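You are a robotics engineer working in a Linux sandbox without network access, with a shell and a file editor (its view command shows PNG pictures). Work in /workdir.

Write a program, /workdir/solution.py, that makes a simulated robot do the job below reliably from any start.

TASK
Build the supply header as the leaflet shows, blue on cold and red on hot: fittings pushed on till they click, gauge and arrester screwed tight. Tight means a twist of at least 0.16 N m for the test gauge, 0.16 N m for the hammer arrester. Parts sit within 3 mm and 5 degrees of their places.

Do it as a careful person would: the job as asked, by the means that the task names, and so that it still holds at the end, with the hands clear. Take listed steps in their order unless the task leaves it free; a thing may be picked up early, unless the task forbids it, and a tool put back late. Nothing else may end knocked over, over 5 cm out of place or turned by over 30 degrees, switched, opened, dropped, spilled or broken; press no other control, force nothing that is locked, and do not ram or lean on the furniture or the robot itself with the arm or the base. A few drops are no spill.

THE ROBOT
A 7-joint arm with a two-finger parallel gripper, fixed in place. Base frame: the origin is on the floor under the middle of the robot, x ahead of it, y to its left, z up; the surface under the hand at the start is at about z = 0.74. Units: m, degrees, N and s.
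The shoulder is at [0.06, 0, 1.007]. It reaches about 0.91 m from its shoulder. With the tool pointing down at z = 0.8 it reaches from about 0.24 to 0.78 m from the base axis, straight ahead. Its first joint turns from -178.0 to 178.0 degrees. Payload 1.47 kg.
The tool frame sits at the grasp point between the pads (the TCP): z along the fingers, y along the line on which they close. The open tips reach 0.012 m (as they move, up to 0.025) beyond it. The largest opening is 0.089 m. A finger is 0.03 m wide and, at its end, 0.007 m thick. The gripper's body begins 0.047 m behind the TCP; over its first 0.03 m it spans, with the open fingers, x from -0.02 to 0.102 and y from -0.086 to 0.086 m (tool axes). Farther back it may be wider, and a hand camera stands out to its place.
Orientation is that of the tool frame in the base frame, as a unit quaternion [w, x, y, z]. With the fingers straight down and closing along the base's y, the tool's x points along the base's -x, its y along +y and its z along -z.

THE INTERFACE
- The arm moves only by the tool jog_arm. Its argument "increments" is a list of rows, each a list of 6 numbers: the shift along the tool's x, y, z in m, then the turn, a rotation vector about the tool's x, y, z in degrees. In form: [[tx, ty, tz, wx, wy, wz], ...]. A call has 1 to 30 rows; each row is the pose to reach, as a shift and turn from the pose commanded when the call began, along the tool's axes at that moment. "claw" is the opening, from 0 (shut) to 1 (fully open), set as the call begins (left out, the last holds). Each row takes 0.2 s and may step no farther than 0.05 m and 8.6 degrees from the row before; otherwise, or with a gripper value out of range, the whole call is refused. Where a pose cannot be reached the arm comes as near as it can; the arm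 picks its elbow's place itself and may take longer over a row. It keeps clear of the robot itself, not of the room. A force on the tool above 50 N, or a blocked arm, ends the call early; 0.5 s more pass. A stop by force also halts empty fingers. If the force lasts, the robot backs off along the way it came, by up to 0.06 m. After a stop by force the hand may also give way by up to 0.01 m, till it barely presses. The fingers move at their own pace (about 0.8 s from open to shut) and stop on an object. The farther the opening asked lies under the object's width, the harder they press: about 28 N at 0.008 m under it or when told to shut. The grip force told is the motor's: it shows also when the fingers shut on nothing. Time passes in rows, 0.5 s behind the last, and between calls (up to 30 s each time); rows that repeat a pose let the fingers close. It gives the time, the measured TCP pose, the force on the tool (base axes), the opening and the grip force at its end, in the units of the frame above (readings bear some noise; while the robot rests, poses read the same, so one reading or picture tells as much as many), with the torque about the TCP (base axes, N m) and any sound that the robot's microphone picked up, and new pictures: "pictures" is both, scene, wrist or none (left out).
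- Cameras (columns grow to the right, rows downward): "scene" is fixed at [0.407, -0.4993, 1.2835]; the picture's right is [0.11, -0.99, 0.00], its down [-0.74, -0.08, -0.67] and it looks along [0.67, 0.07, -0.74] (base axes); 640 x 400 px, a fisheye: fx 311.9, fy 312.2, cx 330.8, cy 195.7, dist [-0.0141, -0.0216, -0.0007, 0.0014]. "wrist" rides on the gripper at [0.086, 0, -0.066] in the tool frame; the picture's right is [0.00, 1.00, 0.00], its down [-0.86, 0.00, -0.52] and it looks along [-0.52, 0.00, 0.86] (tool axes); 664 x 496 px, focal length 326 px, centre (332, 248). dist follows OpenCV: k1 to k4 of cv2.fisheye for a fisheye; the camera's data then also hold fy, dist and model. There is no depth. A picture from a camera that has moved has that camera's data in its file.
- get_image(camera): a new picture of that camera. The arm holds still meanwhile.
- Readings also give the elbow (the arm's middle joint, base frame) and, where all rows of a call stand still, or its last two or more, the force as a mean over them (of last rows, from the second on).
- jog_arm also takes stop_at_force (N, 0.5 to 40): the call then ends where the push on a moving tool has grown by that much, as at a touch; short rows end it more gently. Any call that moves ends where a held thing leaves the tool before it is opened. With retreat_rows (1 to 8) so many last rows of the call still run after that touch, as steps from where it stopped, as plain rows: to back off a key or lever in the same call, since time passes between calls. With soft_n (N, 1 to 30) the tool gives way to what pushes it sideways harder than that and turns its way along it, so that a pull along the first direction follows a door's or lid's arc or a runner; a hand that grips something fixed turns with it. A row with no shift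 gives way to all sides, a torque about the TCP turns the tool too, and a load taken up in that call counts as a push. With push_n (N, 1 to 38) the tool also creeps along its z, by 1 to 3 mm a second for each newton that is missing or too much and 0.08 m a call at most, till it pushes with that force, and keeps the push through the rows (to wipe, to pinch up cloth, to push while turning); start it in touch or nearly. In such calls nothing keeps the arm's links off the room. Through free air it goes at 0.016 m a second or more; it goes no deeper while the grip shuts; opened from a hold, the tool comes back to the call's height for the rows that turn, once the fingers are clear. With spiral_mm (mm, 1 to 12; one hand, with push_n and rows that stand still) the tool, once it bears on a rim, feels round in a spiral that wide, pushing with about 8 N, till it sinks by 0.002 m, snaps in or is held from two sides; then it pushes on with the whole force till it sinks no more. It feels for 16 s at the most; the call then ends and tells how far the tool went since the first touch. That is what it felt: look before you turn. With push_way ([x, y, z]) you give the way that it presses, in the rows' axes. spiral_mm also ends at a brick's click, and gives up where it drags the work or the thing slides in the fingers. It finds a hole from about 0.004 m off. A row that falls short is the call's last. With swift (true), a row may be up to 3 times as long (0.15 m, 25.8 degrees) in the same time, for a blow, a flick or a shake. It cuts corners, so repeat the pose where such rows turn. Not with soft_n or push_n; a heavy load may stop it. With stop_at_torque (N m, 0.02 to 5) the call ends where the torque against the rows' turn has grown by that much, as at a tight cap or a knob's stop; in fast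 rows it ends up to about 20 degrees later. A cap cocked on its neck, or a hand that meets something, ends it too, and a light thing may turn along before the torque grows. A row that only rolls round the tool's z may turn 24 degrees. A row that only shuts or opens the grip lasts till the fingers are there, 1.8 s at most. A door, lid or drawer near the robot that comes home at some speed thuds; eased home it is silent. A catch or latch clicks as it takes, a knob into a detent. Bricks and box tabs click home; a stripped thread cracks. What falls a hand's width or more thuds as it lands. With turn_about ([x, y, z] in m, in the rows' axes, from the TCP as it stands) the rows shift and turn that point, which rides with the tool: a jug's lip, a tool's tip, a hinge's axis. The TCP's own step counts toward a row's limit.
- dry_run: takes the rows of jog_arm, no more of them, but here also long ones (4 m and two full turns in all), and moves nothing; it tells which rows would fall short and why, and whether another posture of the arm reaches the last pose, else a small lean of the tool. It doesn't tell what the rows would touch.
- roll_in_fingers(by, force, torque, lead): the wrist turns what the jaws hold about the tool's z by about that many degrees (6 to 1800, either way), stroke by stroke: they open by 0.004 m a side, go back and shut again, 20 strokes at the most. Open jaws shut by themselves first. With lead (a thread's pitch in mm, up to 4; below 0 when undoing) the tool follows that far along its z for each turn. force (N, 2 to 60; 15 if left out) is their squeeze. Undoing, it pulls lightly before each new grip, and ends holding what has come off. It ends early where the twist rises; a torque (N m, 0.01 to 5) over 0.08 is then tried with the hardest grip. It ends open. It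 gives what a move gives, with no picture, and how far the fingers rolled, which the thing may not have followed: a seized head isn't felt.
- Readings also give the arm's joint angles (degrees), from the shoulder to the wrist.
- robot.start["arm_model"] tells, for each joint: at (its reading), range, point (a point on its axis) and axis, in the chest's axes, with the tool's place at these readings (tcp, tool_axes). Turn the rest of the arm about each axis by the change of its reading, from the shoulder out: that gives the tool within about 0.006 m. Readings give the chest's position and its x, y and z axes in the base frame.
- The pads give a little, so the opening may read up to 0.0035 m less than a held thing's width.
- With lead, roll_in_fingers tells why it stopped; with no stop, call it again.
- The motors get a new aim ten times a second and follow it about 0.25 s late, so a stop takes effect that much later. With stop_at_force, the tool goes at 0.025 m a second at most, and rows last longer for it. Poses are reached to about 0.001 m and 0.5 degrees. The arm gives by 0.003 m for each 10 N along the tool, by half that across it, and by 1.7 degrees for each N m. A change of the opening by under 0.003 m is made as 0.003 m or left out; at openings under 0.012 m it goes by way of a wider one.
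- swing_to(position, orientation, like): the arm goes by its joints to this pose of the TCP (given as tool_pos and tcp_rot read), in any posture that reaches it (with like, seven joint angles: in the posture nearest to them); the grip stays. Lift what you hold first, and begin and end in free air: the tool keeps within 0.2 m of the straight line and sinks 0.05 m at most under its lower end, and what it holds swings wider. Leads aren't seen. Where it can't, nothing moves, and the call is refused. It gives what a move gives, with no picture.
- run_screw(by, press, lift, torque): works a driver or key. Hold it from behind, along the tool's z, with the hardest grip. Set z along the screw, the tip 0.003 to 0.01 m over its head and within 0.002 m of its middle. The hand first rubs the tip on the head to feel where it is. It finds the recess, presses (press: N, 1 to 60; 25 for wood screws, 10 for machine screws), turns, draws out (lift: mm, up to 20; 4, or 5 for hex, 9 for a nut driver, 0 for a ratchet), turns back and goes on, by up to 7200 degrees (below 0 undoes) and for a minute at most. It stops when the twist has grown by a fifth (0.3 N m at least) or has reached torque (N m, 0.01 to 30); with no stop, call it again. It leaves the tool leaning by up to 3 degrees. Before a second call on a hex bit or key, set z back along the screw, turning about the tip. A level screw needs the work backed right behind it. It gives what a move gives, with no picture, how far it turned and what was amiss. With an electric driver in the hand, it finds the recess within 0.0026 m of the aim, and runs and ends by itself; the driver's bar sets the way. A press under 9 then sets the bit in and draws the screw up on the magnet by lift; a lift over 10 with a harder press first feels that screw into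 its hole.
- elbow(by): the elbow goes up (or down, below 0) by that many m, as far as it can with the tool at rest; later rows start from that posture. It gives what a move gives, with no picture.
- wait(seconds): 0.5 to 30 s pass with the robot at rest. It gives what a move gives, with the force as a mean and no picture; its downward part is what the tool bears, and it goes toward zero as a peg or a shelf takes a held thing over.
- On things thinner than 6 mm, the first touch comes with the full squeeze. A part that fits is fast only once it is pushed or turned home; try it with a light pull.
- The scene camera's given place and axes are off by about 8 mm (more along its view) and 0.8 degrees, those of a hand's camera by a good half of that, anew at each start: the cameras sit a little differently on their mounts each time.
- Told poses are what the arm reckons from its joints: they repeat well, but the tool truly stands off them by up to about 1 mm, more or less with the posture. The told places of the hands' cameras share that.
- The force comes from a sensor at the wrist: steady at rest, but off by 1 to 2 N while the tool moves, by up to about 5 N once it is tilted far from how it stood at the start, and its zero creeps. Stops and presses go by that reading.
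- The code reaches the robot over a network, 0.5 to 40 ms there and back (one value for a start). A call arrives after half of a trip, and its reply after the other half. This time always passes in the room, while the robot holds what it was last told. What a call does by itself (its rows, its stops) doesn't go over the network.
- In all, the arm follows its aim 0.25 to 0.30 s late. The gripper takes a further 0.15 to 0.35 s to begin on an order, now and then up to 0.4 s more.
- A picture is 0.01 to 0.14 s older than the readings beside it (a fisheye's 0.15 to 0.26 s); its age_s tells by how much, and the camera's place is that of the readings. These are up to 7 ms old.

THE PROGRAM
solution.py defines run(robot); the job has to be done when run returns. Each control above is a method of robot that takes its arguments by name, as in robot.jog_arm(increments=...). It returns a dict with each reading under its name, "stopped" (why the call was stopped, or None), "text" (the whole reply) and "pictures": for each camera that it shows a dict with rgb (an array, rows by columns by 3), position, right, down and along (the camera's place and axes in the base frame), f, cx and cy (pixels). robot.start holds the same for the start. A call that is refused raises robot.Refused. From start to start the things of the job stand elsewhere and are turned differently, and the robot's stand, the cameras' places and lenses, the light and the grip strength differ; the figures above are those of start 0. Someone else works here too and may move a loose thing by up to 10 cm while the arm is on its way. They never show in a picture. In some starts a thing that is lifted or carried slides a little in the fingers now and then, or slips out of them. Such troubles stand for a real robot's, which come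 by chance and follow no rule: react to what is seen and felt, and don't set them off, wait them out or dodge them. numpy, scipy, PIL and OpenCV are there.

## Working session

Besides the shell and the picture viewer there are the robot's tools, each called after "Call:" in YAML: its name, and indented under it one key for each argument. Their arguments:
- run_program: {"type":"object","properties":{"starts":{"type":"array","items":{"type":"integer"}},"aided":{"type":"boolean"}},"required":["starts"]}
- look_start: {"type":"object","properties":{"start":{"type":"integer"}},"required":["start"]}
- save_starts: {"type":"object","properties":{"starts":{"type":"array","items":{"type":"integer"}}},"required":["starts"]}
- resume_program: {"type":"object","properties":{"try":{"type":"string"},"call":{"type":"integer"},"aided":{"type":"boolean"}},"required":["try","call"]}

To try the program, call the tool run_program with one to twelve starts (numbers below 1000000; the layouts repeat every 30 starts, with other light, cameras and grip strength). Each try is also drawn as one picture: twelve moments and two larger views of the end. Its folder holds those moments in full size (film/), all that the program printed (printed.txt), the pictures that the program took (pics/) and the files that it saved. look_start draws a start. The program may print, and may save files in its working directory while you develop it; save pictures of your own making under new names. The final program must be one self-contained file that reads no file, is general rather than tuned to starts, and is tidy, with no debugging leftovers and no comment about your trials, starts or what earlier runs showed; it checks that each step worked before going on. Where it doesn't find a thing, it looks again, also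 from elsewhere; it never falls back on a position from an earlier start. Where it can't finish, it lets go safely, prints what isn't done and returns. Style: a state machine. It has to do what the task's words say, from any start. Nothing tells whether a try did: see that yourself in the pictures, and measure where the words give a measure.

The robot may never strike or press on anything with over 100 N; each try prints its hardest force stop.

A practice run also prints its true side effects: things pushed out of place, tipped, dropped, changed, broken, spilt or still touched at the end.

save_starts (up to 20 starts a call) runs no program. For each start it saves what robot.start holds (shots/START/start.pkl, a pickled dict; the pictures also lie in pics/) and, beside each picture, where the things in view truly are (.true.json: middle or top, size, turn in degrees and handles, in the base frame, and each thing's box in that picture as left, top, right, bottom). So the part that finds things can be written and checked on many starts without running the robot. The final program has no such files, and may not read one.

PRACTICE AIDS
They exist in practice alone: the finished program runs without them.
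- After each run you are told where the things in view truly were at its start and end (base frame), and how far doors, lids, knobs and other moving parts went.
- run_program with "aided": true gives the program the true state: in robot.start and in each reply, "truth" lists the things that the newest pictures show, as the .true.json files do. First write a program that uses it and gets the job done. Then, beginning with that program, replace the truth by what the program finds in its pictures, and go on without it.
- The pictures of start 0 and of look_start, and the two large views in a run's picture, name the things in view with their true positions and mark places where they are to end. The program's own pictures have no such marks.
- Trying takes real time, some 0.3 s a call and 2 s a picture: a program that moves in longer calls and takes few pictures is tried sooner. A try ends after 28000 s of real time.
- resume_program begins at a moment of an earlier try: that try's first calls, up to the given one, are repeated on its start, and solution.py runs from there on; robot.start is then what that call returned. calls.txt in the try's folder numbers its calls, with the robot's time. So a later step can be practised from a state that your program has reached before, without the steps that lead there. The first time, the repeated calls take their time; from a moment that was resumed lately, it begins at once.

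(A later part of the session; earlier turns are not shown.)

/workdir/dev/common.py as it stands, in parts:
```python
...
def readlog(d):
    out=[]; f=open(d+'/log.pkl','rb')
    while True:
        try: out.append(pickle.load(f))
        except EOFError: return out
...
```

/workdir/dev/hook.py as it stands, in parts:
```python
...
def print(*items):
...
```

```bash
cd /workdir; cat src/70_job.py; cat dev/hook.py
```

```text
# ---------------------------------------------------------------- the job

TWIST = 0.25         # N m, a safe step over the 0.16 that count as tight
HOVER = 0.028        # how high a part waits over the rim or table that it is to meet
MOST_EFFORTS = 24    # moves and setbacks for any one seat


def outward_view(azimuth, out=0.56, height=1.08, tilt=31):
    return shift(SHOULDER * [1, 1, 0]) @ turn(Z, azimuth) @ shift(out, 0, height) @ turn(Y, -tilt) @ DOWNWARD


def view_of(place, spin, distance):
    """A pose of the tool from which the camera looks down on a place on the table."""
    tilt = 12 + 120 * max(norm((place - SHOULDER)[:2]) - 0.62, 0)
    return (shift(*place[:2], TABLE_Z) @ turn(Z, heading(place - SHOULDER)) @ turn(Y, -tilt) @ turn(Z, spin)
            @ DOWNWARD @ shift(0.456 * distance - 0.056, 0, -distance))


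class Job:
    """The states of the work. Each state is a method that gives the next one."""

    def __init__(self, robot):
        self.arm, self.scene = Arm(robot), Scene()
        self.troubles = (Setback, robot.Refused, ValueError, IndexError, cv2.error)
        self.surveyed = False
        self.move = None             # the move under way
        self.grip = None             # the tool's pose in the frame of the part that it holds
        self.proud = 0.0             # how far the part on the present seat is over its seated height
        self.tight = False           # whether it has been screwed tight
        self.last_place = None       # where the part of the last move was last known to be
        self.favourite = None        # the part to go on with
        self.to_park = []            # places of parts to be taken out of the header's way
        self.not_found = 0
        self.efforts = 0

    @property
    def seat(self):
        return SEATS[len(self.scene.mounted)]

    @property
    def held(self):
        return Part(self.move.part.kind, self.arm.tool @ inverse(self.grip))

    @property
    def seated(self):
        return Part(self.move.part.kind, self.move.target)

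    def picture(self, snapshot=None):
        return Picture(*(snapshot or self.arm.snapshot()), self.scene.mount, self.scene.solid())

    def go(self, tool, *obstacles):
        load = np.zeros((0, 3)) if self.grip is None else carry(inverse(self.grip), self.held.kind.skin[0])
        self.arm.travel(tool, union(self.scene.solid(), *obstacles), load)

    def snapshots(self, tools, *obstacles):
        """Takes a picture from each of these poses to which the arm has a way."""
        taken = []
        for tool in tools:
            if has_room(tool, self.arm.opening, self.scene.solid()):
                with suppress(NoWay):
                    self.go(tool, *obstacles)
                    taken.append(self.arm.snapshot())
        return taken

    @property
    def aside(self):
        """An angle by which views are varied, so that no look after a setback is quite like the last."""
        return 9 * np.sin(2 * self.efforts)

    def row(self, *stance):
        """Views along the table."""
        azimuth = heading(place_of(self.scene.board) - SHOULDER) + self.aside
        return [outward_view(azimuth + side, *stance) for side in (-54, -27, 0, 27, 54)]

    def ring(self, place, distances=(0.255, 0.31)):
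        """Views of a place from four sides, each from the first distance at which there is room."""
        solid = self.scene.solid()
        sides = [[view_of(place, spin + self.aside, far) for far in distances] for spin in (125, 45, -45, -125)]
        return [max(views, key=lambda tool: has_room(tool, self.arm.opening, solid)) for views in sides]

    def take(self, tool, grip):
        """Slides the open fingers round a part, from behind, and closes them on it."""
        arm = self.arm
        arm.glide(tool @ shift(0, 0, -STAND_OFF))
        arm.glide(tool, 0.004, stop_at_force=7)
        arm.settle(tool)
        arm.set_opening(0)
        trace("grip", arm.opening, grip.width, lean(arm.tool), arm.force)
        if not grip.width - 0.0055 < arm.opening < max(grip.width, grip.opening - SLACK) + 0.005:
            raise Setback(f"the jaws didn't close squarely on the {self.move.part.kind.name}")
        self.grip = grip.pose

    def let_go(self):
        self.last_place, self.grip = self.held.middle, None
        self.arm.set_opening(max(self.move.grip.width, self.arm.opening * self.arm.holds) + SLACK)
        self.arm.glide(self.arm.tool @ shift(0, 0, -STAND_OFF))

    # -- getting to know the table

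    def find_board(self):
        self.scene = Scene()
        self.arm.swing(perch(np.zeros(7)))
        for azimuth in (0, 30, -30, 60, -60):
            self.go(outward_view(azimuth + self.aside))
            if self.scene.find_board(self.picture()):
                return self.survey
        raise Setback("the header's board is not in sight")

    def survey(self):
        scene = self.scene
        row, ring = self.snapshots(self.row()), self.snapshots(self.ring(place_of(scene.board)))
        if len(row + ring) < 6 or not scene.calibrate([self.picture(taken) for taken in row[1:-1] + ring]):
            raise Setback("the board doesn't show clearly")
        pictures = [self.picture(taken) for taken in row + ring]
        if not scene.find_props(pictures):
            raise Setback("the leaflet or a rack doesn't show clearly")
        scene.find_parts(pictures)
        self.surveyed, self.last_place = True, place_of(scene.board)
        print(f"found {len(scene.loose)} parts")
        return self.take_stock

    def look_afresh(self):
        """Gives up all that is believed of the loose parts, as some of it may be wrong."""
        taken = self.snapshots(self.row() + self.ring(place_of(self.scene.board)))
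        if taken:
            self.scene.find_parts([self.picture(snapshot) for snapshot in taken])
        return self.look_around

    def look_around(self):
        """Looks where a part was last, then from ever more places till none is missing."""
        scene = self.scene
        for views in (self.ring(self.last_place), self.row(), self.ring(place_of(scene.board)), self.row(0.36, 1.1, 12)):
            pictures = [self.picture(taken) for taken in self.snapshots(views)]
            scene.forget(pictures)
            search = Search(pictures, scene.solid())
            for kind in scene.missing() * 3 if pictures else ():
                glimpse = kind in scene.missing() and search.stray({kind: 1}, scene.on_worktop, scene.floor)
                if glimpse:
                    search.discount(glimpse.solid.painted(ANY))
                    self.inspect(glimpse)
            trace("around", [kind.name for kind in scene.missing()])
            if not scene.missing():
                break
        self.not_found = len(scene.missing())
        return self.take_stock

    def inspect(self, glimpse):
        """Makes sure from near by what has been glimpsed, and how it lies."""
        taken = self.snapshots(self.ring(glimpse.middle, (0.17, 0.2, 0.255, 0.31)), glimpse.solid)
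        part = taken and self.scene.find_stray([self.picture(snapshot) for snapshot in taken], glimpse.middle)
        trace("inspect", glimpse.kind.name, glimpse.middle, glimpse.tilt, len(taken), part and (part.kind.name, part.middle.round(4), round(part.tilt)))
        if part:
            self.scene.loose.append(part)
            self.favourite = part

    def take_stock(self):
        self.to_park = [part.middle for part in self.scene.loose if gets_walled_in(self.scene, part)]
        return self.choose

    # -- taking a part

    def choose(self):
        scene = self.scene
        self.efforts += 1
        if len(scene.mounted) == len(SEATS) or self.efforts > MOST_EFFORTS:
            return self.finish
        if len(scene.missing()) > self.not_found:
            return self.look_around
        while self.to_park:
            part = scene.nearest(self.to_park.pop(), within=0.03)
            self.move = part and plan_move(scene, part, self.seat if part.kind is self.seat.kind else None)
            if self.move:
                return self.approach
        place = place_of(self.seat.pose(scene.board))
        parts = [part for part in scene.loose if part.kind is self.seat.kind]
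        for part in sorted(parts, key=lambda part: (part is not self.favourite, part.lies, norm(part.middle - place))):
            self.move = plan_move(scene, part, self.seat)
            if self.move:
                return self.approach
        for part in parts:
            for other in sorted(scene.loose, key=lambda other: norm(other.middle - part.middle))[1:]:
                self.move = norm(other.middle - part.middle) < 0.1 and plan_move(scene, other, None)
                if self.move:
                    return self.approach
        print(f"no {self.seat.kind.name} is within reach")
        self.efforts += MOST_EFFORTS // 4
        return self.look_afresh

    def approach(self):
        """Looks at the part from just behind the grip, and goes on only if it is still as planned."""
        arm, scene, move, part = self.arm, self.scene, self.move, self.move.part
        planned, self.last_place = Part(part.kind, part.pose), part.middle
        if arm.opening > move.grip.opening:
            arm.set_opening(move.grip.opening)
        self.go(looking_pose(move, scene.solid()))
        arm.set_opening(move.grip.opening)
        scene.confirm(self.picture(), part)
        if part not in scene.loose or len(scene.missing()) > self.not_found:
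            print(f"the {part.kind.name} or a part near it has been moved")
            return self.look_around
        self.favourite = part
        change = part.change_from(planned)
        tool = change @ move.grip.tool
        trace("see", planned.kind.name, step_of(inverse(move.grip.tool) @ tool), "mount" if move.mounts else "shift", move.grip.opening - move.grip.width)
        if (norm(part.middle - planned.middle) > 0.02
                or angle_between(part.pose[:3, 2], (change @ planned.pose)[:3, 2]) > 20
                or np.isinf(rate_tools(tool[None], move.grip.width, move.grip.opening, scene.solid(part), MM)[0])):
            print(f"the {part.kind.name} is not as it was")
            return self.take_stock
        move.part, move.grip.tool = part, tool
        return self.pick

    def pick(self):
        arm, scene, move = self.arm, self.scene, self.move
        scene.misses.append(move.grip.tool)
        scene.loose.remove(move.part)
        self.take(move.grip.tool, move.grip)
        arm.rise(0.025, 0.008)
        scene.misses.pop()
        return self.carry

    def carry(self):
        """Brings the part over its target, sees how it sits in the fingers, and lines it up."""
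        scene, move, kind = self.scene, self.move, self.move.part.kind
        over = shift(0, 0, HOVER + (self.seat.depth if move.mounts else 0)) @ move.target
        self.go(over @ self.grip)
        self.grip = fit_in_hand(self.picture(), kind, self.grip, scene.solid())
        if self.arm.opening < move.grip.width - 0.008:
            raise Setback(f"the {kind.name} has turned in the fingers or left them")
        slid = step_of(inverse(move.grip.pose) @ self.grip)
        if move.mounts and (norm(slid[3:5]) > (4 if kind.lead else 10) or abs(slid[0]) > (3 if kind.lead else 8) * MM):
            raise Setback(f"the {kind.name} sits askew in the fingers")
        tool, width = over @ self.grip, move.grip.width
        if norm(slid[3:]) < 10 or np.isfinite(rate_tools(tool[None], width, width, scene.solid())[0]):
            self.arm.settle(tool)
        return self.insert if move.mounts else self.set_down

    def gap(self):
        """How far the held part still is over its target."""
        return self.held.pose[2, 3] - self.move.target[2, 3]

    def set_down(self):
        move = self.move
        if not self.arm.lower(HOVER - 0.008, 0.003, 5):
            self.arm.lower(0.02, 0.001)
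        off = self.held.middle - self.seated.middle
        trace("down", off, self.arm.force)
        self.let_go()
        if move.in_doubt or abs(off[2]) > 0.01:
            return self.look_around
        self.favourite = Part(move.part.kind, shift(off * [1, 1, 0]) @ move.target)
        self.scene.loose.append(self.favourite)
        return self.choose

    # -- mounting it

    def insert(self):
        """Lowers the part on to its seat, feeling for the way in if it meets the rim."""
        arm, kind, depth = self.arm, self.move.part.kind, self.seat.depth
        rest = depth - 0.002 if kind.lead else 0.004
        if not arm.lower(HOVER - 0.006, 0.003, 5):
            arm.lower(depth + 0.009, 0.001)
        trace("touch", self.gap(), arm.force)
        if self.gap() > rest:
            arm.push_down(7, 8, soft_n=2)
            trace("ease", self.gap(), arm.force)
        if self.gap() > max(rest, depth - 0.004):
            reply = arm.push_down(10, 3, spiral_mm=4)
            trace("spiral", self.gap(), str(reply["stopped"])[:50], reply.get("the tool went since the first touch"), arm.force)
        if self.gap() > rest and not kind.lead:
            arm.push_down(14, 10, soft_n=2)
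            trace("ease", self.gap(), arm.force)
        if not -0.008 < self.gap() < rest + 0.003 and arm.clicks < 1:
            arm.rise(depth + 0.01 - self.gap(), 0.004)
            raise Setback(f"the {kind.name} didn't go on")
        if kind.lead:
            self.tight = "torque asked" in arm.roll(1800, kind.lead, torque=TWIST)
        self.let_go()
        return self.align if kind.lever else self.feel_top

    def feel_top(self):
        """Sets the shut fingertips on the part on the seat, and so finds how high it stands."""
        arm, part = self.arm, self.seated
        tool = fingertip_pose(part.middle + part.kind.length / 2 * Z, self.scene.solid() + part.solid, arm.tool)
        if tool is None:
            raise Setback(f"there is no room over the {part.kind.name}")
        arm.set_opening(0)
        self.go(shift(0, 0, 0.026) @ tool, part.solid)
        if not arm.lower(0.019, 0.002, 5):
            arm.lower(0.014, 0.001)
        self.proud = arm.tool[2, 3] - tool[2, 3]
        trace("top", self.proud, lean(tool), arm.force)
        if self.proud < -0.005:
            self.move = None
            raise Setback(f"the {part.kind.name} has fallen off")
        if not part.kind.lead and self.proud < 0.012:
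            return self.press
        arm.rise(STAND_OFF)
        return self.tick_off if self.tight and self.proud < 0.003 else self.take_off

    def press(self):
        """Presses on the part ever harder till it clicks."""
        arm = self.arm
        for force in (18, 28, 38):
            if arm.clicks < 1:
                arm.push_down(force, soft_n=2)
                trace("push", arm.force, arm.clicks)
        if arm.clicks < 1:
            arm.lower(0.003, 0.0003, 9)
        arm.rise(STAND_OFF, 0.01)
        if arm.clicks < 1:
            return self.take_off
        return self.align if self.seat.kind.lever else self.tick_off

    def take_again(self, pose):
        """Grips the part on the seat, which has this pose."""
        tool = pose @ self.move.grip.pose
        self.go(tool @ shift(0, 0, -STAND_OFF), self.seated.kind.shape.at(pose))
        self.arm.set_opening(self.move.grip.width + SLACK)
        self.take(tool, self.move.grip)

    def align(self):
        """Looks down on a valve on its stub, and turns it till its lever points the right way."""
        arm, scene, valve = self.arm, self.scene, self.seated
        for _ in range(3):
            view = pose_over(valve, scene.solid() + valve.solid)
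            if view is None:
                break
            self.go(view, valve.solid)
            arm.set_opening(0.06)
            pose, match = fit_on_table([self.picture()], valve.kind.shape, valve.pose, scene.solid(), (14, 8, 4, 2))
            error = heading((inverse(valve.pose) @ pose)[:3, 0])
            trace("yaw", error, match, step_of(inverse(valve.pose) @ pose))
            if match < 0.35 or abs(error) < (3 if arm.clicks > 0 else 1.5):
                break
            self.take_again(valve.pose @ turn(Z, error))
            arm.glide(valve.pose @ turn(Z, -error) @ inverse(valve.pose) @ arm.tool)
            trace("turned", arm.force)
            self.let_go()
        return self.tick_off if arm.clicks > 0 else self.feel_top

    def take_off(self):
        """Takes a part off its seat for another try, unless a light pull shows that it is fast after all."""
        arm, kind = self.arm, self.move.part.kind
        print(f"the {kind.name} may not be fast")
        self.take_again(shift(0, 0, self.proud) @ self.move.target)
        if kind.lead:
            self.tight = False
            arm.roll(-1800, kind.lead)
            arm.set_opening(0)
        else:
            weight = arm.force[2]
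            arm.rise(0.0025, 0.0005)
            trace("pull", arm.force, weight)
            if self.proud < 0.003 and weight - arm.force[2] > 5:
                self.let_go()
                return self.tick_off
        arm.rise(self.seat.depth + 0.01, 0.003)
        return self.put_aside

    def tick_off(self):
        self.scene.mounted.append(self.seated)
        print(f"{len(self.scene.mounted)}: the {self.seated.kind.name} is on")
        self.move, self.tight, self.efforts, self.arm.clicks = None, False, 0, 0
        return self.choose

    # -- what goes wrong, and the end

    def recover(self):
        """Gets the hand clear after a setback, and sees whether it still holds the part."""
        arm = self.arm
        arm.rest(2)
        if not self.surveyed:
            return self.find_board
        if self.grip is not None and arm.holds:
            arm.rise(0.015, 0.005)
            return self.put_aside
        if self.grip is not None:
            self.last_place, self.grip = self.held.middle, None
        if arm.holds:
            arm.set_opening(arm.opening + SLACK)
        if arm.tool[2, 3] < TABLE_Z + 0.22:
            arm.glide(arm.tool @ shift(0, 0, -STAND_OFF), 0.01, may_stop=True)
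        if self.move and self.move.mounts and norm((self.last_place - self.seated.middle)[:2]) < 0.015:
            return self.feel_top
        return self.look_around

    def put_aside(self):
        """Makes for a free spot, so that the part can be put down and gripped afresh."""
        part, grips = self.move.part, self.move.grip.only(None)
        grips.pose, grips.width = self.grip[None], np.array([self.arm.opening])
        spots = np.roll(list(free_spots(self.scene, self.held)), self.efforts, axis=0)
        move = next(filter(None, (shifting_move(part, grips, spot, self.scene.solid()) for spot in spots)), None)
        if move is None:
            raise Setback(f"there is no room to put the {part.kind.name} down")
        self.move, move.in_doubt = move, True
        return self.carry

    def finish(self):
        """Puts down what the hand still holds, takes the hand away and tells what is left undone."""
        with suppress(*self.troubles):
            if self.grip is not None:
                self.arm.lower(0.15, 0.005)
                self.let_go()
        with suppress(*self.troubles):
            self.go(outward_view(heading(place_of(self.arm.tool) - SHOULDER), 0.4))
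        left = [seat.kind.name for seat in SEATS[len(self.scene.mounted):]]
        print("not mounted: " + ", ".join(left) if left else "the header is built")


def run(robot):
    job = Job(robot)
    state = job.find_board
    while state:
        try:
            state = state()
        except job.troubles as trouble:
            print(trouble)
            job.efforts += 1
            state = job.recover if job.efforts < MOST_EFFORTS + 4 else job.finish


# ---- dev hook (not in the final program)
import pickle as _pickle, time as _time


class _Logged:
    def __init__(self, robot):
        self._robot, self._file, self.Refused, self.start = robot, open("log.pkl", "wb"), robot.Refused, robot.start
        self.count = 0
        self._save("start", {}, robot.start)

    def _save(self, name, args, reply):
        if isinstance(reply, dict):
            reply = dict(reply)
            reply["pictures"] = {k: {**v, "rgb": cv2.imencode(".png", np.asarray(v["rgb"]), [cv2.IMWRITE_PNG_COMPRESSION, 1])[1]}
                                 for k, v in (reply.get("pictures") or {}).items()}
        _pickle.dump((name, args, reply), self._file)
        self._file.flush()

    def __getattr__(self, name):
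        def call(**args):
            self.count += 1
            if name == "get_image" and _jobs:
                _Pickler(_states).dump((self.count, {k: v for k, v in vars(_jobs[0]).items() if k not in ("robot", "arm", "troubles")}))
                _states.flush()
            try:
                reply = getattr(self._robot, name)(**args)
            except self.Refused as error:
                self._save(name, args, str(error))
                raise
            self._save(name, args, reply)
            return reply
        return call


class _Pickler(_pickle.Pickler):
    def persistent_id(self, thing):
        return thing.name if isinstance(thing, Kind) else None


import sys as _sys, types as _types
_module = _sys.modules["S"] = _types.ModuleType("S")
for _class in (Scene, Solid, Part, Move, Grips, Seat):
    _class.__module__ = "S"
    setattr(_module, _class.__name__, _class)
_jobs, _states, _init = [], open("states.pkl", "wb"), Job.__init__
Job.__init__ = lambda self, robot: (_jobs.append(self), _init(self, robot))[1]
_run = run
_robot = None
_trace = open("trace.txt", "w")


def trace(*items):
    def show(v):
        if isinstance(v, np.ndarray) and v.shape == (6,):
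            return str((v * [1000, 1000, 1000, 1, 1, 1]).round(1).tolist())
        if isinstance(v, np.ndarray):
            return str((v * (1000 if abs(v).max() < 0.05 else 1)).round(1).tolist())
        if isinstance(v, float):
            return f"{v * 1000:.1f}mm" if abs(v) < 0.1 else f"{v:.2f}"
        return str(v)
    _trace.write(f"[{_robot.count}] " + " ".join(map(show, items)) + "\n")
    _trace.flush()


_print = print


def print(*items):
    if isinstance(items[0], (ValueError, IndexError, cv2.error)):
        import traceback
        trace(traceback.format_exc())
    trace("##", *items)
    if str(items[0]).startswith(("not mounted", "the header is built")):
        _print(*items)


def run(robot):
    global _robot
    _robot = _Logged(robot)
    _run(_robot)
```

```bash
cd /workdir; cat runs/022_start37/calls.txt; cat runs/022_start37/trace.txt | cut -c1-200 | tail -20; ls -la runs/022_start37 runs/022_start37/pics; free -m; cat dev/common.py
```

```text
1 3.6 s swing_to
2 5.2 s jog_arm
3 6.0 s jog_arm
4 6.7 s jog_arm
5 6.7 s get_image
6 11.2 s jog_arm
7 12.0 s jog_arm
8 12.7 s jog_arm
9 12.7 s get_image
10 15.0 s jog_arm
11 15.8 s jog_arm
12 16.5 s jog_arm
13 16.5 s get_image
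14 18.8 s jog_arm
15 19.7 s jog_arm
16 20.4 s jog_arm
17 20.5 s get_image
18 22.8 s jog_arm
19 23.5 s jog_arm
20 24.2 s jog_arm
21 24.3 s get_image
22 26.5 s jog_arm
23 27.3 s jog_arm
24 28.0 s jog_arm
25 28.0 s get_image
26 31.8 s jog_arm
27 32.5 s jog_arm
28 33.2 s jog_arm
29 33.3 s get_image
30 36.8 s jog_arm
31 37.5 s jog_arm
32 38.3 s jog_arm
33 38.3 s get_image
34 42.3 s jog_arm
35 43.0 s jog_arm
36 43.8 s jog_arm
37 43.8 s get_image
38 47.3 s jog_arm
39 48.0 s jog_arm
40 48.9 s jog_arm
41 48.9 s get_image
runs/022_start37:
total 7096
drwxr-xr-x  4 agent agent    4096 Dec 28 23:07 .
drwxr-xr-x 95 agent agent    4096 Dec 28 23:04 ..
-rw-r--r--  1 agent agent     745 Jan  1  1970 calls.txt
drwxr-xr-x  2 agent agent    4096 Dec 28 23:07 film
-rw-r--r--  1 agent agent 1717887 Jan  1  1970 film.png
-rw-r--r--  1 agent agent 5410301 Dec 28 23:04 log.pkl
drwxr-xr-x  2 agent agent    4096 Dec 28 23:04 pics
-rw-r--r--  1 agent agent       0 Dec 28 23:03 printed.txt
-rw-r--r--  1 agent agent   97716 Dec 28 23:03 solution.py
-rw-r--r--  1 agent agent   13894 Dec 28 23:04 states.pkl
-rw-r--r--  1 agent agent       0 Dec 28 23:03 trace.txt

runs/022_start37/pics:
total 5068
drwxr-xr-x 2 agent agent   4096 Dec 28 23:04 .
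drwxr-xr-x 4 agent agent   4096 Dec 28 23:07 ..
-rw-r--r-- 1 agent agent    276 Jan  1  1970 000_scene.json
-rw-r--r-- 1 agent agent 348300 Jan  1  1970 000_scene.png
-rw-r--r-- 1 agent agent    194 Jan  1  1970 000_wrist.json
-rw-r--r-- 1 agent agent 411346 Jan  1  1970 000_wrist.png
-rw-r--r-- 1 agent agent    193 Jan  1  1970 006_wrist.json
-rw-r--r-- 1 agent agent 418472 Jan  1  1970 006_wrist.png
-rw-r--r-- 1 agent agent    198 Jan  1  1970 011_wrist.json
-rw-r--r-- 1 agent agent 431310 Jan  1  1970 011_wrist.png
-rw-r--r-- 1 agent agent    197 Jan  1  1970 016_wrist.json
-rw-r--r-- 1 agent agent 425035 Jan  1  1970 016_wrist.png
-rw-r--r-- 1 agent agent    200 Jan  1  1970 020_wrist.json
-rw-r--r-- 1 agent agent 422234 Jan  1  1970 020_wrist.png
-rw-r--r-- 1 agent agent    199 Jan  1  1970 025_wrist.json
-rw-r--r-- 1 agent agent 438292 Jan  1  1970 025_wrist.png
-rw-r--r-- 1 agent agent    196 Jan  1  1970 030_wrist.json
-rw-r--r-- 1 agent agent 423970 Jan  1  1970 030_wrist.png
-rw-r--r-- 1 agent agent    198 Jan  1  1970 035_wrist.json
-rw-r--r-- 1 agent agent 453754 Jan  1  1970 035_wrist.png
-rw-r--r-- 1 agent agent    200 Jan  1  1970 040_wrist.json
-rw-r--r-- 1 agent agent 437859 Jan  1  1970 040_wrist.png
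-rw-r--r-- 1 agent agent    203 Jan  1  1970 045_wrist.json
-rw-r--r-- 1 agent agent 440677 Jan  1  1970 045_wrist.png
-rw-r--r-- 1 agent agent    197 Jan  1  1970 050_wrist.json
-rw-r--r-- 1 agent agent 454624 Jan  1  1970 050_wrist.png
               total        used        free      shared  buff/cache   available
Mem:            3984         370        3374          13         475        3614
Swap:              0           0           0
import sys,glob,pickle,json,time,types
import numpy as np, cv2
np.set_printoptions(precision=4,suppress=True,linewidth=170)
sys.path.insert(0,'/workdir')
src=''.join(open(f).read() for f in sorted(glob.glob('/workdir/src/*.py')))
S=types.ModuleType('S'); sys.modules['S']=S; exec(compile(src,'solution.py','exec'),S.__dict__); S.trace=lambda *a:None
globals().update({k:v for k,v in S.__dict__.items() if not k.startswith('__')})
PAL=np.array([(110,110,110),(0,0,0),(255,255,255),(0,220,255),(40,120,255),(0,0,220),(255,60,0),(120,160,190),(255,0,255)],'u1')
def loadp(f): return pickle.load(open(f,'rb'))['pictures']['wrist']
def tiles(ims,cols,out,scale=1):
    ims=[cv2.resize(i,None,fx=scale,fy=scale,interpolation=cv2.INTER_AREA if scale<1 else cv2.INTER_CUBIC) for i in ims]
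    h=max(i.shape[0] for i in ims); w=max(i.shape[1] for i in ims)
    ims=[cv2.copyMakeBorder(i,0,h-i.shape[0],0,w-i.shape[1],0) for i in ims]
    while len(ims)%cols: ims.append(ims[0]*0)
    cv2.imwrite(out,np.vstack([np.hstack(ims[i:i+cols]) for i in range(0,len(ims),cols)]))
def lying(c,yaw,L,r,lever=0):
    P=shift(c[0],c[1],TABLE_Z+r)@turn(Z,yaw)@turn(X,90)@shift(0,0,-L/2)
    return P@turn(Z,-11)@shift(-lever,0,0)@shift(0,0,0) if not lever else shift(-lever*np.cos(np.radians(yaw)),-lever*np.sin(np.radians(yaw)),0)@P@turn(Z,-11)
def pic(p,mount=np.eye(4),around=None,opening=0.0887):
    cam=np.eye(4); cam[:3]=np.array([p['right'],p['down'],p['along'],p['position']]).T
    return Picture(p,cam@inverse(CAMERA),opening,mount,TABLE if around is None else around)
def overlay(P,solid,camera=None):
    im=np.ascontiguousarray(P.rgb[...,::-1].astype('u1')); old=P.camera
    if camera is not None: P.camera=camera
    P.fans={}; lab=P.render(solid,1)[0]; P.camera=old; P.fans={}
    im[cv2.morphologyEx((lab+1).astype('u1'),cv2.MORPH_GRADIENT,np.ones((2,2)))>0]=(0,255,0); return im
def classes(P): return PAL[P.chances.argmax(0)]
def readlog(d):
    out=[]; f=open(d+'/log.pkl','rb')
    while True:
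        try: out.append(pickle.load(f))
        except EOFError: return out
def decode(reply):
    r=dict(reply); r['pictures']={k:{**v,'rgb':cv2.imdecode(v['rgb'],1)} for k,v in reply['pictures'].items()}; return r
def shots_of(d):
    L=readlog(d); out=[]; last=L[0][2]
    for name,args,r in L[1:]:
        if isinstance(r,dict):
            if 'tool_pos' in r: last=r
            if 'wrist' in r['pictures']:
                T=shift(last['tool_pos']); T[:3,:3]=Rotation.from_quat(np.roll(last['tcp_rot'],-1)).as_matrix()
                out.append((decode(r)['pictures']['wrist'],T,last['opening'],r.get('truth')))
    return out
def survey_dir(n): return f'/workdir/runs/{12+n//10:03d}_start{n}'
NAMES={'brass end cap':END_CAP,'test gauge':TEST_GAUGE,'hammer arrester':HAMMER_ARRESTER,'blue shut-off valve':BLUE_VALVE,'red shut-off valve':RED_VALVE,'blue pipe tail':BLUE_TAIL,'red pipe tail':RED_TAIL}
def true_part(t):
    k=NAMES[t['name']]; c=t['centre']
    if t['tilt']>60: return Part(k,lying(c,t['yaw'],k.length,k.radius,k.lever/2))
    return Part(k,shift(c)@turn(Z,t['yaw']-90)@shift(-k.lever/2,0,-k.length/2))
def true_layout(n):
    things={}
    for name,args,r in readlog(survey_dir(n)):
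        for t in r.get('truth') or []: things[(t['name'],tuple(t['centre']))]=t
    parts=[true_part(t) for t in things.values() if t['name'] in NAMES]
    tails=[np.mean([p.middle for p in parts if p.kind is k],0) for k in (BLUE_TAIL,RED_TAIL)]
    board=shift(np.mean(tails,0)*[1,1,0]+[0,0,TABLE_Z])@turn(Z,round(heading(tails[0]-tails[1]))-90)@shift(-0.09,0,0)
    return board,parts,[t for t in things.values() if t['name'] not in NAMES]
def load_scene(n):
    sc=Scene(); sc.mount,sc.board,pr=pickle.load(open(f'/workdir/tmp/scene{n}.pkl','rb')); sc.props=[Solid(**p) for p in pr]; sc.table=WORKTOP.at(sc.board); return sc
def topview(solid,centre,size=0.3,px=300,label=''):
    """view from above, robot at the bottom"""
    t=np.linspace(size/2,-size/2,px); g=grid(t,t); eye=np.r_[centre[:2],30.]
    rays=unit(np.c_[g+centre[:2],np.full(len(g),TABLE_Z)]-eye); d,piece=solid.cast(eye,rays)
    im=np.ascontiguousarray(PAL[np.where(piece<0,0,solid.colour[piece])].reshape(px,px,3))
    r=unit((SHOULDER-centre)[:2]); cv2.arrowedLine(im,(px//2,px//2),(int(px/2-r[1]*px*0.3),int(px/2-r[0]*px*0.3)),(0,255,0),1)
    cv2.putText(im,label,(3,14),0,0.5,(0,255,0),1); return im
def tool_of(r):
    T=shift(r['tool_pos']); T[:3,:3]=Rotation.from_quat(np.roll(r['tcp_rot'],-1)).as_matrix(); return T
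def pics_of(d):
    """call number -> (shot, tool, opening, truth)"""
    L=readlog(d); out={}; last=L[0][2]
    for i,(name,args,r) in enumerate(L):
        if isinstance(r,dict):
            if 'tool_pos' in r: last=r
            if 'wrist' in r['pictures'] and i: out[i]=(decode(r)['pictures']['wrist'],tool_of(last),last['opening'],r.get('truth'))
    return out
def state_at(d,call):
    """scene etc. as saved by the hook just before that call"""
    class U(pickle.Unpickler):
        def persistent_load(self,name): return [k for k in KINDS if k.name==name][0]
        def find_class(self,mod,name): return getattr(S,name) if hasattr(S,name) and not mod.startswith('numpy') else super().find_class(mod,name)
    f=open(d+'/states.pkl','rb'); best=None
    while True:
        try: c,st=U(f).load()
        except EOFError: return best
        if c>call: return best
        best=types.SimpleNamespace(**st)
def bgr(shot): return np.ascontiguousarray(np.asarray(shot['rgb'])[...,::-1].astype('u1'))
def edgeview(p,solid,others,reach=3,zoom=3,pad=12,size=None):
    """crop round a solid: model outline points green, found edge points red (miss>1.2) or yellow"""
    eye=place_of(p.camera); px=p.project(solid.skin(0.004)[0]); lo=np.maximum(px.min(0)-pad,0).astype(int); hi=np.minimum(px.max(0)+pad,p.size).astype(int)
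    if size: zoom=size/(hi-lo).max()
    im=cv2.resize(np.ascontiguousarray(p.rgb[lo[1]:hi[1],lo[0]:hi[0],::-1].astype('u1')),None,fx=zoom,fy=zoom,interpolation=cv2.INTER_CUBIC)
    pts,nor,pix,n=p.edges(p.camera,solid,others,reach); m=p.project(pts); miss=((m-pix)*nor).sum(1)
    f=lambda q:tuple(((q-lo+0.5)*zoom).astype(int).tolist())
    for a,b,e in zip(m,pix,miss): cv2.circle(im,f(a),1,(0,255,0),-1); cv2.circle(im,f(b),1,(0,0,255) if abs(e)>1.2 else (0,255,255),-1)
    cv2.putText(im,f'{(abs(miss)<1.2).sum()}/{len(pts)}/{n}',(2,12),0,0.45,(255,255,255),1)
    return im
def states_of(d):
    class U(pickle.Unpickler):
        def persistent_load(self,name): return [k for k in KINDS if k.name==name][0]
        def find_class(self,mod,name): return getattr(S,name) if hasattr(S,name) and not mod.startswith('numpy') else super().find_class(mod,name)
    f=open(d+'/states.pkl','rb'); out={}
    while True:
        try: c,st=U(f).load()
        except EOFError: return out
        out[c]=types.SimpleNamespace(**st)
def snaps_of(d,L=None):
    """call -> (lazy shot, tool, opening, truth)"""
    L=L or readlog(d); out={}; last=L[0][2]
    for i,(name,args,r) in enumerate(L):
        if isinstance(r,dict):
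            if 'tool_pos' in r: last=r
            if 'wrist' in r['pictures'] and i: out[i]=(lambda r=r:decode(r)['pictures']['wrist'],tool_of(last),last['opening'],r.get('truth'))
    return out
def picture_at(sn,sc): return Picture(sn[0](),sn[1],sn[2],sc.mount,sc.solid())
```

```bash
cd /workdir; export OMP_NUM_THREADS=1 OPENBLAS_NUM_THREADS=1; cat dev/calls.py; sed -n '/^\[88[0-9]\]/,/^\[98[0-9]\]/p' runs/022_start54/trace.txt | cut -c1-220; python dev/calls.py runs/022_start54 884 900 j
```

```text
# calls.py run a b : the calls in short
from common import *
d=sorted(glob.glob(f'/workdir/runs/{sys.argv[1]}'))[0]; L=readlog(d)
for i in range(int(sys.argv[2]),min(len(L),int(sys.argv[3])+1)):
    n,a,r=L[i]; inc=np.array(a.get('increments',[[0]*6])); o={k:v for k,v in a.items() if k not in('increments','push_way','camera')}
    if not isinstance(r,dict): print(i,n,'REFUSED',r); continue
    if 'tool_pos' not in r: print(i,n); continue
    print(i,n[:4],len(inc),(inc[-1]*[1000,1000,1000,1,1,1]).round().astype(int).tolist(),o or '','t%.0f'%r['t'],r['tool_pos'],'F',r['wrist_force'],'op',r['opening'],str(r['stopped'])[:60] if r['stopped'] else '',r.get('heard') or '',np.round(r['joint angles']).astype(int).tolist() if len(sys.argv)>4 else '')
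[880] push [-1.6, -1.1, 17.3] 0
[881] push [-1.4, -1.7, 27.0] 0
[882] push [0.3, -0.5, 36.5] 1
[883] ## 13: the end cap is on
[890] confirm 1.00 1.00
[890] see end cap [-0.7, -0.0, -0.4, 0.0, 0.0, -0.0] shift 12.0mm
[895] ## stopped in row 1: the arm was blocked (forearm on something outside); the commanded pose is now the measured one
[924] free 0.96 [0.8, -0.1, -1.2, -0.1, -2.9, 0.1] [0.8, 0.4, 0.8] 2.93
[924] inspect end cap [0.8, 0.4, 0.8] 0.0mm 3 ('end cap', array([0.7853, 0.4274, 0.7541]), 0)
[924] around []
[931] confirm 0.74 0.89
[931] see end cap [-0.1, -0.0, -0.1, -0.0, 0.0, 0.0] shift 12.0mm
[936] grip 25.6mm 26.0mm 45.03 [0.7, -0.1, -1.5]
[943] fits 1.00 [0.2, 0.1, -1.0, -0.0, -0.4, 0.0]
[946] down [0.1, -0.1, 0.9] [1.3, -0.6, -1.2]
[955] confirm 0.98 0.82
[955] see end cap [0.4, 0.8, 0.0, -0.0, 0.0, 0.0] mount 12.0mm
[958] grip 25.6mm 26.0mm 0.11 [0.6, -0.5, -1.5]
[965] fits 0.98 [0.0, 0.4, -0.1, -0.0, -0.0, 0.0]
[969] touch 17.8mm [0.7, -0.3, -1.5]
[970] ease -0.1mm [0.6, 0.2, 3.0]
[978] top 0.7mm 0.0mm [0.7, -0.7, -1.3]
[979] push [-3.0, -1.4, 18.0] 0
[980] push [-2.1, -1.2, 27.1] 1Traceback (most recent call last):
  File "/workdir/dev/calls.py", line 3, in <module>
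    d=sorted(glob.glob(f'/workdir/runs/{sys.argv[1]}'))[0]; L=readlog(d)
      ~~~~~~~~~~~~~~~~~~~~~~~~~~~~~~~~~~~~~~~~~~~~~~~~~^^^
IndexError: list index out of range
```

```bash
cd /workdir; awk -F'[][]' '$2>=950 && $2<=1275' runs/022_start34/trace.txt | cut -c1-200
```

```text
[950] push [-1.8, -0.5, 15.8] 0
[951] push [-0.3, -0.2, 26.4] 0
[952] push [-0.7, -0.1, 36.6] 1
[958] yaw 8.4mm 0.86 [-0.3, -0.0, 0.0, 0.0, 0.0, 0.0]
[958] ## 8: the red valve is on
[965] confirm 1.00 0.97
[965] see blue tail [-1.1, 0.4, -0.6, 0.0, 0.0, -0.0] mount 12.0mm
[970] grip 15.5mm 16.0mm 30.15 [0.5, 0.4, 0.2]
[976] fits 0.80 [0.7, 0.1, -1.2, -0.0, -0.3, 0.0]
[980] touch 17.9mm [0.0, 0.4, -0.3]
[981] ease 9.3mm [0.7, 0.7, 0.1]
[982] ease 1.4mm [-0.7, 0.0, 12.9]
[991] top 0.8mm 10.00 [0.7, 0.5, 0.8]
[992] push [1.0, 0.4, 17.3] 0
[993] push [-0.2, -0.1, 27.3] 0
[994] push [0.1, 0.4, 3.4] 0
[996] ## the blue tail may not be fast
[1005] grip 15.5mm 16.0mm 29.80 [0.5, 0.4, 0.4]
[1006] pull [0.5, 0.5, 0.3] 0.40
[1013] fits 1.00 [0.4, 0.3, -1.4, -0.0, -0.2, 0.0]
[1017] down [0.1, 0.2, 1.1] [0.5, 0.5, 0.7]
[1055] free 0.99 [0.5, 0.3, -1.4, 0.1, 0.1, 0.0] [0.5, 0.5, 0.8] 0.15
[1055] ring 1.6139748 0.041561365
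[1055] inspect blue tail [0.5, 0.4, 0.8] 0.0mm 4 ('blue tail', array([0.4805, 0.4503, 0.78  ]), 0)
[1055] around []
[1062] confirm 1.00 0.98
[1062] see blue tail [0.2, -0.0, 0.1, -0.0, 0.0, 0.0] mount 12.0mm
[1067] grip 15.5mm 16.0mm 15.31 [0.3, 0.5, 0.4]
[1073] fits 0.51 [-0.2, 0.6, -0.0, 0.0, -0.6, -0.0]
[1077] touch 1.1mm [0.3, 0.5, 1.0]
[1085] top 0.8mm 10.00 [0.4, 0.5, 1.1]
[1086] push [0.5, 0.8, 17.2] 0
[1087] push [-2.4, -0.1, 28.5] 0
[1088] push [0.1, 0.3, 2.4] 0
[1090] ## the blue tail may not be fast
[1099] grip 15.5mm 16.0mm 15.23 [0.2, 1.1, 0.5]
[1100] pull [0.3, 0.7, 0.2] 0.50
[1106] fits 0.74 [0.0, 0.3, 0.6, 0.0, -0.2, -0.0]
[1110] down [-0.3, -0.3, -0.8] [0.3, 0.5, 1.0]
[1146] free 1.00 [0.2, -0.0, -1.6, 0.1, -0.0, 0.0] [0.4, 0.2, 0.8] 68.4mm
[1146] ring 1.6237864 0.065790236
[1146] inspect blue tail [0.4, 0.2, 0.8] 0.0mm 4 ('blue tail', array([0.4396, 0.2302, 0.78  ]), 0)
[1146] around []
[1153] confirm 1.00 0.97
[1153] see blue tail [0.1, 0.0, 0.0, 0.0, -0.0, -0.0] mount 12.0mm
[1158] grip 15.3mm 16.0mm 14.84 [0.1, 0.7, 0.4]
[1164] fits 0.53 [0.0, 0.3, 0.1, -0.0, -0.2, 0.0]
[1168] touch 1.0mm [0.4, 0.5, 0.8]
[1176] top 0.9mm 10.00 [0.4, 0.3, 1.2]
[1177] push [0.5, 0.7, 17.1] 0
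[1178] push [-2.4, -0.6, 27.7] 0
[1179] push [-1.0, 0.2, 3.4] 0
[1181] ## the blue tail may not be fast
[1190] grip 15.3mm 16.0mm 15.16 [0.2, 0.6, 0.5]
[1191] pull [0.1, 0.6, 0.3] 0.50
[1198] fits 0.87 [-0.4, 0.5, -0.6, 0.0, -0.2, -0.0]
[1202] down [0.4, 0.0, -0.1] [0.3, 0.7, 0.9]
[1238] free 1.00 [0.3, -0.1, -1.3, -0.1, -0.0, 0.0] [0.4, 0.4, 0.8] 0.12
[1238] ring 1.7739892 0.07769263
[1238] inspect blue tail [0.4, 0.4, 0.8] 0.0mm 4 ('blue tail', array([0.3806, 0.4102, 0.78  ]), 0)
[1238] around []
[1243] confirm 1.00 0.98
[1243] see blue tail [0.0, -0.0, 0.0, 0.0, -0.0, -0.0] mount 12.0mm
[1248] grip 15.3mm 16.0mm 15.22 [0.2, 0.5, 0.5]
[1255] fits 0.59 [0.1, -0.1, 0.4, 0.0, -0.1, -0.0]
[1259] touch 16.6mm [-0.3, 0.3, 0.1]
[1260] ease 0.6mm [-0.3, 0.1, 2.0]
[1268] top 0.9mm 10.00 [0.3, 0.4, 1.1]
[1269] push [0.6, 0.7, 17.0] 0
[1270] push [-2.7, -0.4, 27.9] 0
[1271] push [-5.5, -1.7, 37.1] 1
[1272] ## 9: the blue tail is on
```

```bash
cd /workdir/dev; export OMP_NUM_THREADS=1 OPENBLAS_NUM_THREADS=1; python calls.py 022_start54 884 902 j; python calls.py 022_start34 990 997 j;  python calls.py 022_start34 1085 1090 j; python calls.py 022_start34 1176 1181 j; python calls.py 022_start34 1268 1273 j; python - <<'E'
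from common import *
L=readlog('/workdir/runs/022_start34')
for i in (994,1088,1179): print(L[i][2]['text'])
L=readlog('/workdir/runs/022_start54')
for i in (895,): print(L[i][2]['text'])
E
```

```text
884 jog_ 2 [-29, -3, -39, 0, 0, 0]  t1776 [0.622, 0.2402, 1.0314] F [0.4, -0.5, -1.6] op 0.0   [16, 32, 12, 63, -6, 88, -4]
885 jog_ 9 [196, -82, 144, -1, 32, 3]  t1779 [0.7448, 0.4078, 0.879] F [0.1, -0.3, -2.0] op 0.0   [26, 54, 8, 62, -14, 34, 12]
886 jog_ 2 [-19, 1, 34, 0, 0, 0]  t1780 [0.7465, 0.4071, 0.8403] F [0.3, -0.6, -1.3] op 0.0   [26, 57, 7, 63, -14, 31, 12]
887 jog_ 1 [-1, 0, 0, 0, 0, 0]  t1781 [0.7458, 0.4076, 0.8402] F [0.4, -0.3, -1.5] op 0.0   [26, 57, 7, 63, -14, 30, 12]
888 jog_ 1 [0, 0, 0, 0, 0, 0]  t1782 [0.7453, 0.4064, 0.8402] F [0.3, -0.3, -1.5] op 0.0   [26, 57, 7, 64, -14, 29, 12]
889 jog_ 1 [0, 0, 0, 0, 0, 0] {'claw': 0.42696629213483145} t1784 [0.7453, 0.4065, 0.8403] F [0.4, -0.3, -1.7] op 0.038   [26, 57, 7, 64, -14, 29, 12]
890 get_image
891 jog_ 1 [0, 0, 0, 0, 0, 0]  t1786 [0.7454, 0.4068, 0.8406] F [0.3, -0.5, -1.6] op 0.038   [26, 57, 7, 64, -14, 30, 12]
892 jog_ 18 [0, 0, 70, 0, 0, 0] {'stop_at_force': 7} t1790 [0.7777, 0.4229, 0.7866] F [0.3, -0.5, -1.5] op 0.038   [28, 77, 8, 35, -13, 38, 9]
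893 jog_ 1 [-5, 0, 5, 0, 0, 0]  t1792 [0.7785, 0.4231, 0.7865] F [0.2, -0.3, -1.6] op 0.038   [28, 78, 7, 35, -13, 37, 9]
894 jog_ 1 [-6, -1, 5, 0, -1, 0]  t1792 [0.7785, 0.4231, 0.7863] F [0.1, -0.5, -1.6] op 0.038   [28, 78, 7, 34, -13, 38, 9]
895 jog_ 1 [-5, -1, 5, 0, -1, 0]  t1794 [0.7789, 0.4243, 0.7867] F [0.0, -0.3, -1.8] op 0.038 stopped in row 1: the arm was blocked (forearm on something   [28, 78, 7, 35, -13, 37, 9]
896 wait 1 [0, 0, 0, 0, 0, 0] {'seconds': 2} t1797 [0.7788, 0.4245, 0.7867] F [0.1, -0.4, -1.7] op 0.038   [28, 78, 7, 35, -13, 37, 9]
897 jog_ 8 [0, 0, -70, 0, 0, 0]  t1799 [0.7471, 0.407, 0.846] F [0.8, -0.4, -1.4] op 0.038   [27, 56, 7, 64, -14, 30, 12]
898 jog_ 21 [-82, -43, -137, -7, 7, -121]  t1804 [0.6019, 0.3812, 0.9218] F [-0.1, -0.4, -1.6] op 0.038   [9, 24, 26, 111, -49, 12, -75]
899 jog_ 1 [0, 0, 1, 0, 0, 0]  t1805 [0.6022, 0.3816, 0.9216] F [0.2, -0.4, -1.3] op 0.038   [9, 25, 26, 110, -49, 12, -75]
900 jog_ 1 [0, -1, 0, 0, 0, 0]  t1806 [0.6027, 0.3807, 0.9211] F [0.3, -0.5, -1.4] op 0.038   [9, 24, 25, 111, -50, 11, -74]
901 get_image
902 jog_ 12 [43, -34, -288, 30, 16, 4]  t1811 [0.4015, 0.2881, 1.1127] F [0.5, -0.4, -1.5] op 0.038   [-6, -14, 41, 105, 9, 80, -112]
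990 jog_ 10 [0, 3, 19, 0, 0, 0] {'stop_at_force': 5} t2060 [0.7024, 0.3057, 0.9567] F [0.4, 0.4, 0.1] op 0.0   [25, 44, 1, 57, 1, 68, 85]
991 jog_ 14 [0, 2, 14, 0, 0, 0] {'stop_at_force': 3} t2063 [0.7025, 0.3056, 0.9499] F [0.7, 0.5, 0.8] op 0.0 stopped in row 11: the force on the tool changed by as much   [25, 44, 1, 58, 1, 67, 85]
992 jog_ 6 [0, 0, 0, 0, 0, 0] {'push_n': 18, 'soft_n': 2} t2065 [0.7052, 0.3069, 0.9493] F [1.0, 0.4, 17.3] op 0.0   [25, 44, 0, 60, 1, 65, 85]
993 jog_ 6 [0, 0, 0, 0, 0, 0] {'push_n': 28, 'soft_n': 2} t2067 [0.705, 0.3069, 0.9489] F [-0.2, -0.1, 27.3] op 0.0   [25, 43, 0, 61, 1, 64, 85]
994 jog_ 6 [0, 0, 0, 0, 0, 0] {'push_n': 38, 'soft_n': 2} t2069 [0.7052, 0.3071, 0.9497] F [0.1, 0.4, 3.4] op 0.0 stopped in row 6: the arm was blocked (hand on something out  [25, 42, 0, 64, 1, 62, 85]
995 jog_ 10 [0, 1, 3, 0, 0, 0] {'stop_at_force': 9} t2072 [0.7052, 0.3073, 0.9497] F [-1.9, -0.7, 6.2] op 0.0   [25, 42, 0, 64, 1, 61, 85]
996 jog_ 7 [0, -16, -68, 0, 0, 0]  t2074 [0.7054, 0.3076, 1.0145] F [0.7, 0.3, -0.2] op 0.0   [25, 43, 0, 50, 1, 73, 85]
997 jog_ 16 [0, 65, 36, 13, 13, -89]  t2078 [0.6572, 0.2797, 0.9662] F [0.7, 0.3, 0.6] op 0.0   [9, 19, 17, 105, -6, 26, -2]
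1085 jog_ 15 [0, 2, 14, 0, 0, 0] {'stop_at_force': 3} t2240 [0.7027, 0.3063, 0.9499] F [0.4, 0.5, 1.1] op 0.0 stopped in row 12: the force on the tool changed by as much   [34, 46, -17, 58, 14, 68, 79]
1086 jog_ 6 [0, 0, 0, 0, 0, 0] {'push_n': 18, 'soft_n': 2} t2242 [0.7045, 0.3072, 0.9494] F [0.5, 0.8, 17.2] op 0.0   [35, 45, -17, 60, 14, 66, 79]
1087 jog_ 6 [0, 0, 0, 0, 0, 0] {'push_n': 28, 'soft_n': 2} t2244 [0.7052, 0.3075, 0.949] F [-2.4, -0.1, 28.5] op 0.0   [35, 44, -17, 61, 14, 65, 79]
1088 jog_ 6 [0, 0, 0, 0, 0, 0] {'push_n': 38, 'soft_n': 2} t2246 [0.7054, 0.3073, 0.95] F [0.1, 0.3, 2.4] op 0.0 stopped in row 6: the arm was blocked (hand on something out  [35, 43, -17, 63, 14, 63, 79]
1089 jog_ 11 [0, 1, 3, 0, 0, 0] {'stop_at_force': 9} t2249 [0.7057, 0.3076, 0.9498] F [-2.3, -0.3, 6.5] op 0.0   [35, 43, -17, 63, 14, 62, 79]
1090 jog_ 8 [0, -16, -68, 0, 0, 0]  t2252 [0.7058, 0.3077, 1.015] F [0.2, 0.4, 0.5] op 0.0   [33, 44, -16, 50, 13, 74, 80]
1176 jog_ 14 [0, 2, 14, 0, 0, 0] {'stop_at_force': 3} t2416 [0.7026, 0.3064, 0.95] F [0.4, 0.3, 1.2] op 0.0 stopped in row 11: the force on the tool changed by as much   [33, 45, -15, 58, 12, 68, 80]
1177 jog_ 6 [0, 0, 0, 0, 0, 0] {'push_n': 18, 'soft_n': 2} t2418 [0.7047, 0.3075, 0.9496] F [0.5, 0.7, 17.1] op 0.0   [33, 45, -15, 60, 12, 66, 79]
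1178 jog_ 6 [0, 0, 0, 0, 0, 0] {'push_n': 28, 'soft_n': 2} t2420 [0.7052, 0.3076, 0.9492] F [-2.4, -0.6, 27.7] op 0.0   [34, 44, -15, 61, 13, 64, 79]
1179 jog_ 6 [0, 0, 0, 0, 0, 0] {'push_n': 38, 'soft_n': 2} t2422 [0.7052, 0.308, 0.95] F [-1.0, 0.2, 3.4] op 0.0 stopped in row 6: the arm was blocked (hand on something out  [34, 43, -15, 63, 12, 62, 79]
1180 jog_ 11 [0, 1, 3, 0, 0, 0] {'stop_at_force': 9} t2425 [0.7053, 0.3082, 0.9497] F [-1.4, -0.3, 6.1] op 0.0   [34, 43, -15, 64, 12, 62, 79]
1181 jog_ 8 [0, -16, -68, 0, 0, 0]  t2428 [0.7055, 0.3084, 1.0146] F [0.4, 0.4, 0.3] op 0.0   [32, 44, -14, 50, 12, 74, 81]
1268 jog_ 15 [0, 2, 14, 0, 0, 0] {'stop_at_force': 3} t2588 [0.7038, 0.3061, 0.95] F [0.3, 0.4, 1.1] op 0.0 stopped in row 11: the force on the tool changed by as much   [32, 46, -14, 57, 12, 68, 80]
1269 jog_ 6 [0, 0, 0, 0, 0, 0] {'push_n': 18, 'soft_n': 2} t2590 [0.7061, 0.3075, 0.9493] F [0.6, 0.7, 17.0] op 0.0   [33, 45, -14, 59, 12, 66, 80]
1270 jog_ 6 [0, 0, 0, 0, 0, 0] {'push_n': 28, 'soft_n': 2} t2592 [0.7062, 0.3077, 0.9491] F [-2.7, -0.4, 27.9] op 0.0   [33, 44, -14, 61, 12, 64, 80]
1271 jog_ 6 [0, 0, 0, 0, 0, 0] {'push_n': 38, 'soft_n': 2} t2594 [0.7044, 0.3068, 0.9479] F [-5.5, -1.7, 37.1] op 0.0  snap [33, 43, -14, 63, 12, 63, 79]
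1272 jog_ 8 [0, -15, -68, 0, 0, 0]  t2597 [0.7023, 0.3058, 0.9803] F [0.2, 0.5, 0.3] op 0.0   [32, 46, -14, 52, 12, 73, 80]
1273 jog_ 17 [-172, -86, 62, 30, 26, -92]  t2602 [0.6991, 0.5032, 0.935] F [0.2, 0.3, 0.3] op 0.0   [37, 48, 1, 73, -10, 14, 10]
t: 2069.0
tool_pos: [0.7052, 0.3071, 0.9497]
tcp_rot: [-0.097, 0.86, -0.497, 0.056]
wrist_force: [0.1, 0.4, 3.4]
mean force: [-1.83, -0.66, 34.44]
ft_torque: [-0.09, 0.18, -0.02]
opening: 0.0
grasp_force: 20.1
joint angles: [24.9, 41.9, 0.4, 63.5, 0.9, 61.8, 84.8]
elbow: [0.273, 0.099, 1.19]
joints allow a turn about the tool's z of: [100.0, -280.0]
chest position: [0.0001, -0.0, 1.0071]
chest axes: [[1.0, 0.0, 0.0], [0.0, 1.0, 0.0], [0.0, 0.0, 1.0]]
stops so far: 1
stopped in row 6: the arm was blocked (hand on something outside); the commanded pose is now the measured one
t: 2246.4
tool_pos: [0.7054, 0.3073, 0.95]
tcp_rot: [-0.095, 0.86, -0.497, 0.058]
wrist_force: [0.1, 0.3, 2.4]
mean force: [-2.12, -0.04, 34.75]
ft_torque: [-0.03, 0.12, -0.01]
opening: 0.0
grasp_force: 20.5
joint angles: [35.1, 43.1, -16.7, 62.9, 13.9, 62.8, 79.0]
elbow: [0.2629, 0.1241, 1.1861]
joints allow a turn about the tool's z of: [100.0, -270.0]
chest position: [-0.0, 0.0002, 1.007]
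chest axes: [[1.0, 0.0, 0.0001], [0.0, 1.0, 0.0], [-0.0001, 0.0, 1.0]]
stops so far: 2
stopped in row 6: the arm was blocked (hand on something outside); the commanded pose is now the measured one
t: 2422.2
tool_pos: [0.7052, 0.308, 0.95]
tcp_rot: [-0.097, 0.862, -0.494, 0.058]
wrist_force: [-1.0, 0.2, 3.4]
mean force: [-2.11, -0.73, 34.74]
ft_torque: [-0.09, 0.16, 0.01]
opening: 0.0
grasp_force: 21.4
joint angles: [34.0, 42.8, -14.6, 63.2, 12.5, 62.4, 79.3]
elbow: [0.264, 0.1208, 1.187]
joints allow a turn about the tool's z of: [100.0, -270.0]
chest position: [-0.0001, -0.0002, 1.007]
chest axes: [[1.0, 0.0, 0.0], [0.0, 1.0, 0.0], [0.0, 0.0, 1.0]]
stops so far: 3
stopped in row 6: the arm was blocked (hand on something outside); the commanded pose is now the measured one
t: 1794.0
tool_pos: [0.7789, 0.4243, 0.7867]
tcp_rot: [-0.061, 0.937, 0.226, 0.258]
wrist_force: [0.0, -0.3, -1.8]
ft_torque: [0.1, -0.13, 0.03]
opening: 0.038
grasp_force: 0.0
joint angles: [28.4, 77.5, 7.2, 35.2, -12.7, 37.0, 9.0]
elbow: [0.318, 0.147, 1.02]
joints allow a turn about the tool's z of: [180.0, -190.0]
the forearm leant on something, up to 39 N
chest position: [0.0001, 0.0, 1.0071]
chest axes: [[1.0, 0.0, 0.0001], [0.0, 1.0, 0.0], [-0.0001, 0.0, 1.0]]
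hardest press of base, trunk or arm so far: 39 N
stops so far: 1
stopped in row 1: the arm was blocked (forearm on something outside); the commanded pose is now the measured one
```

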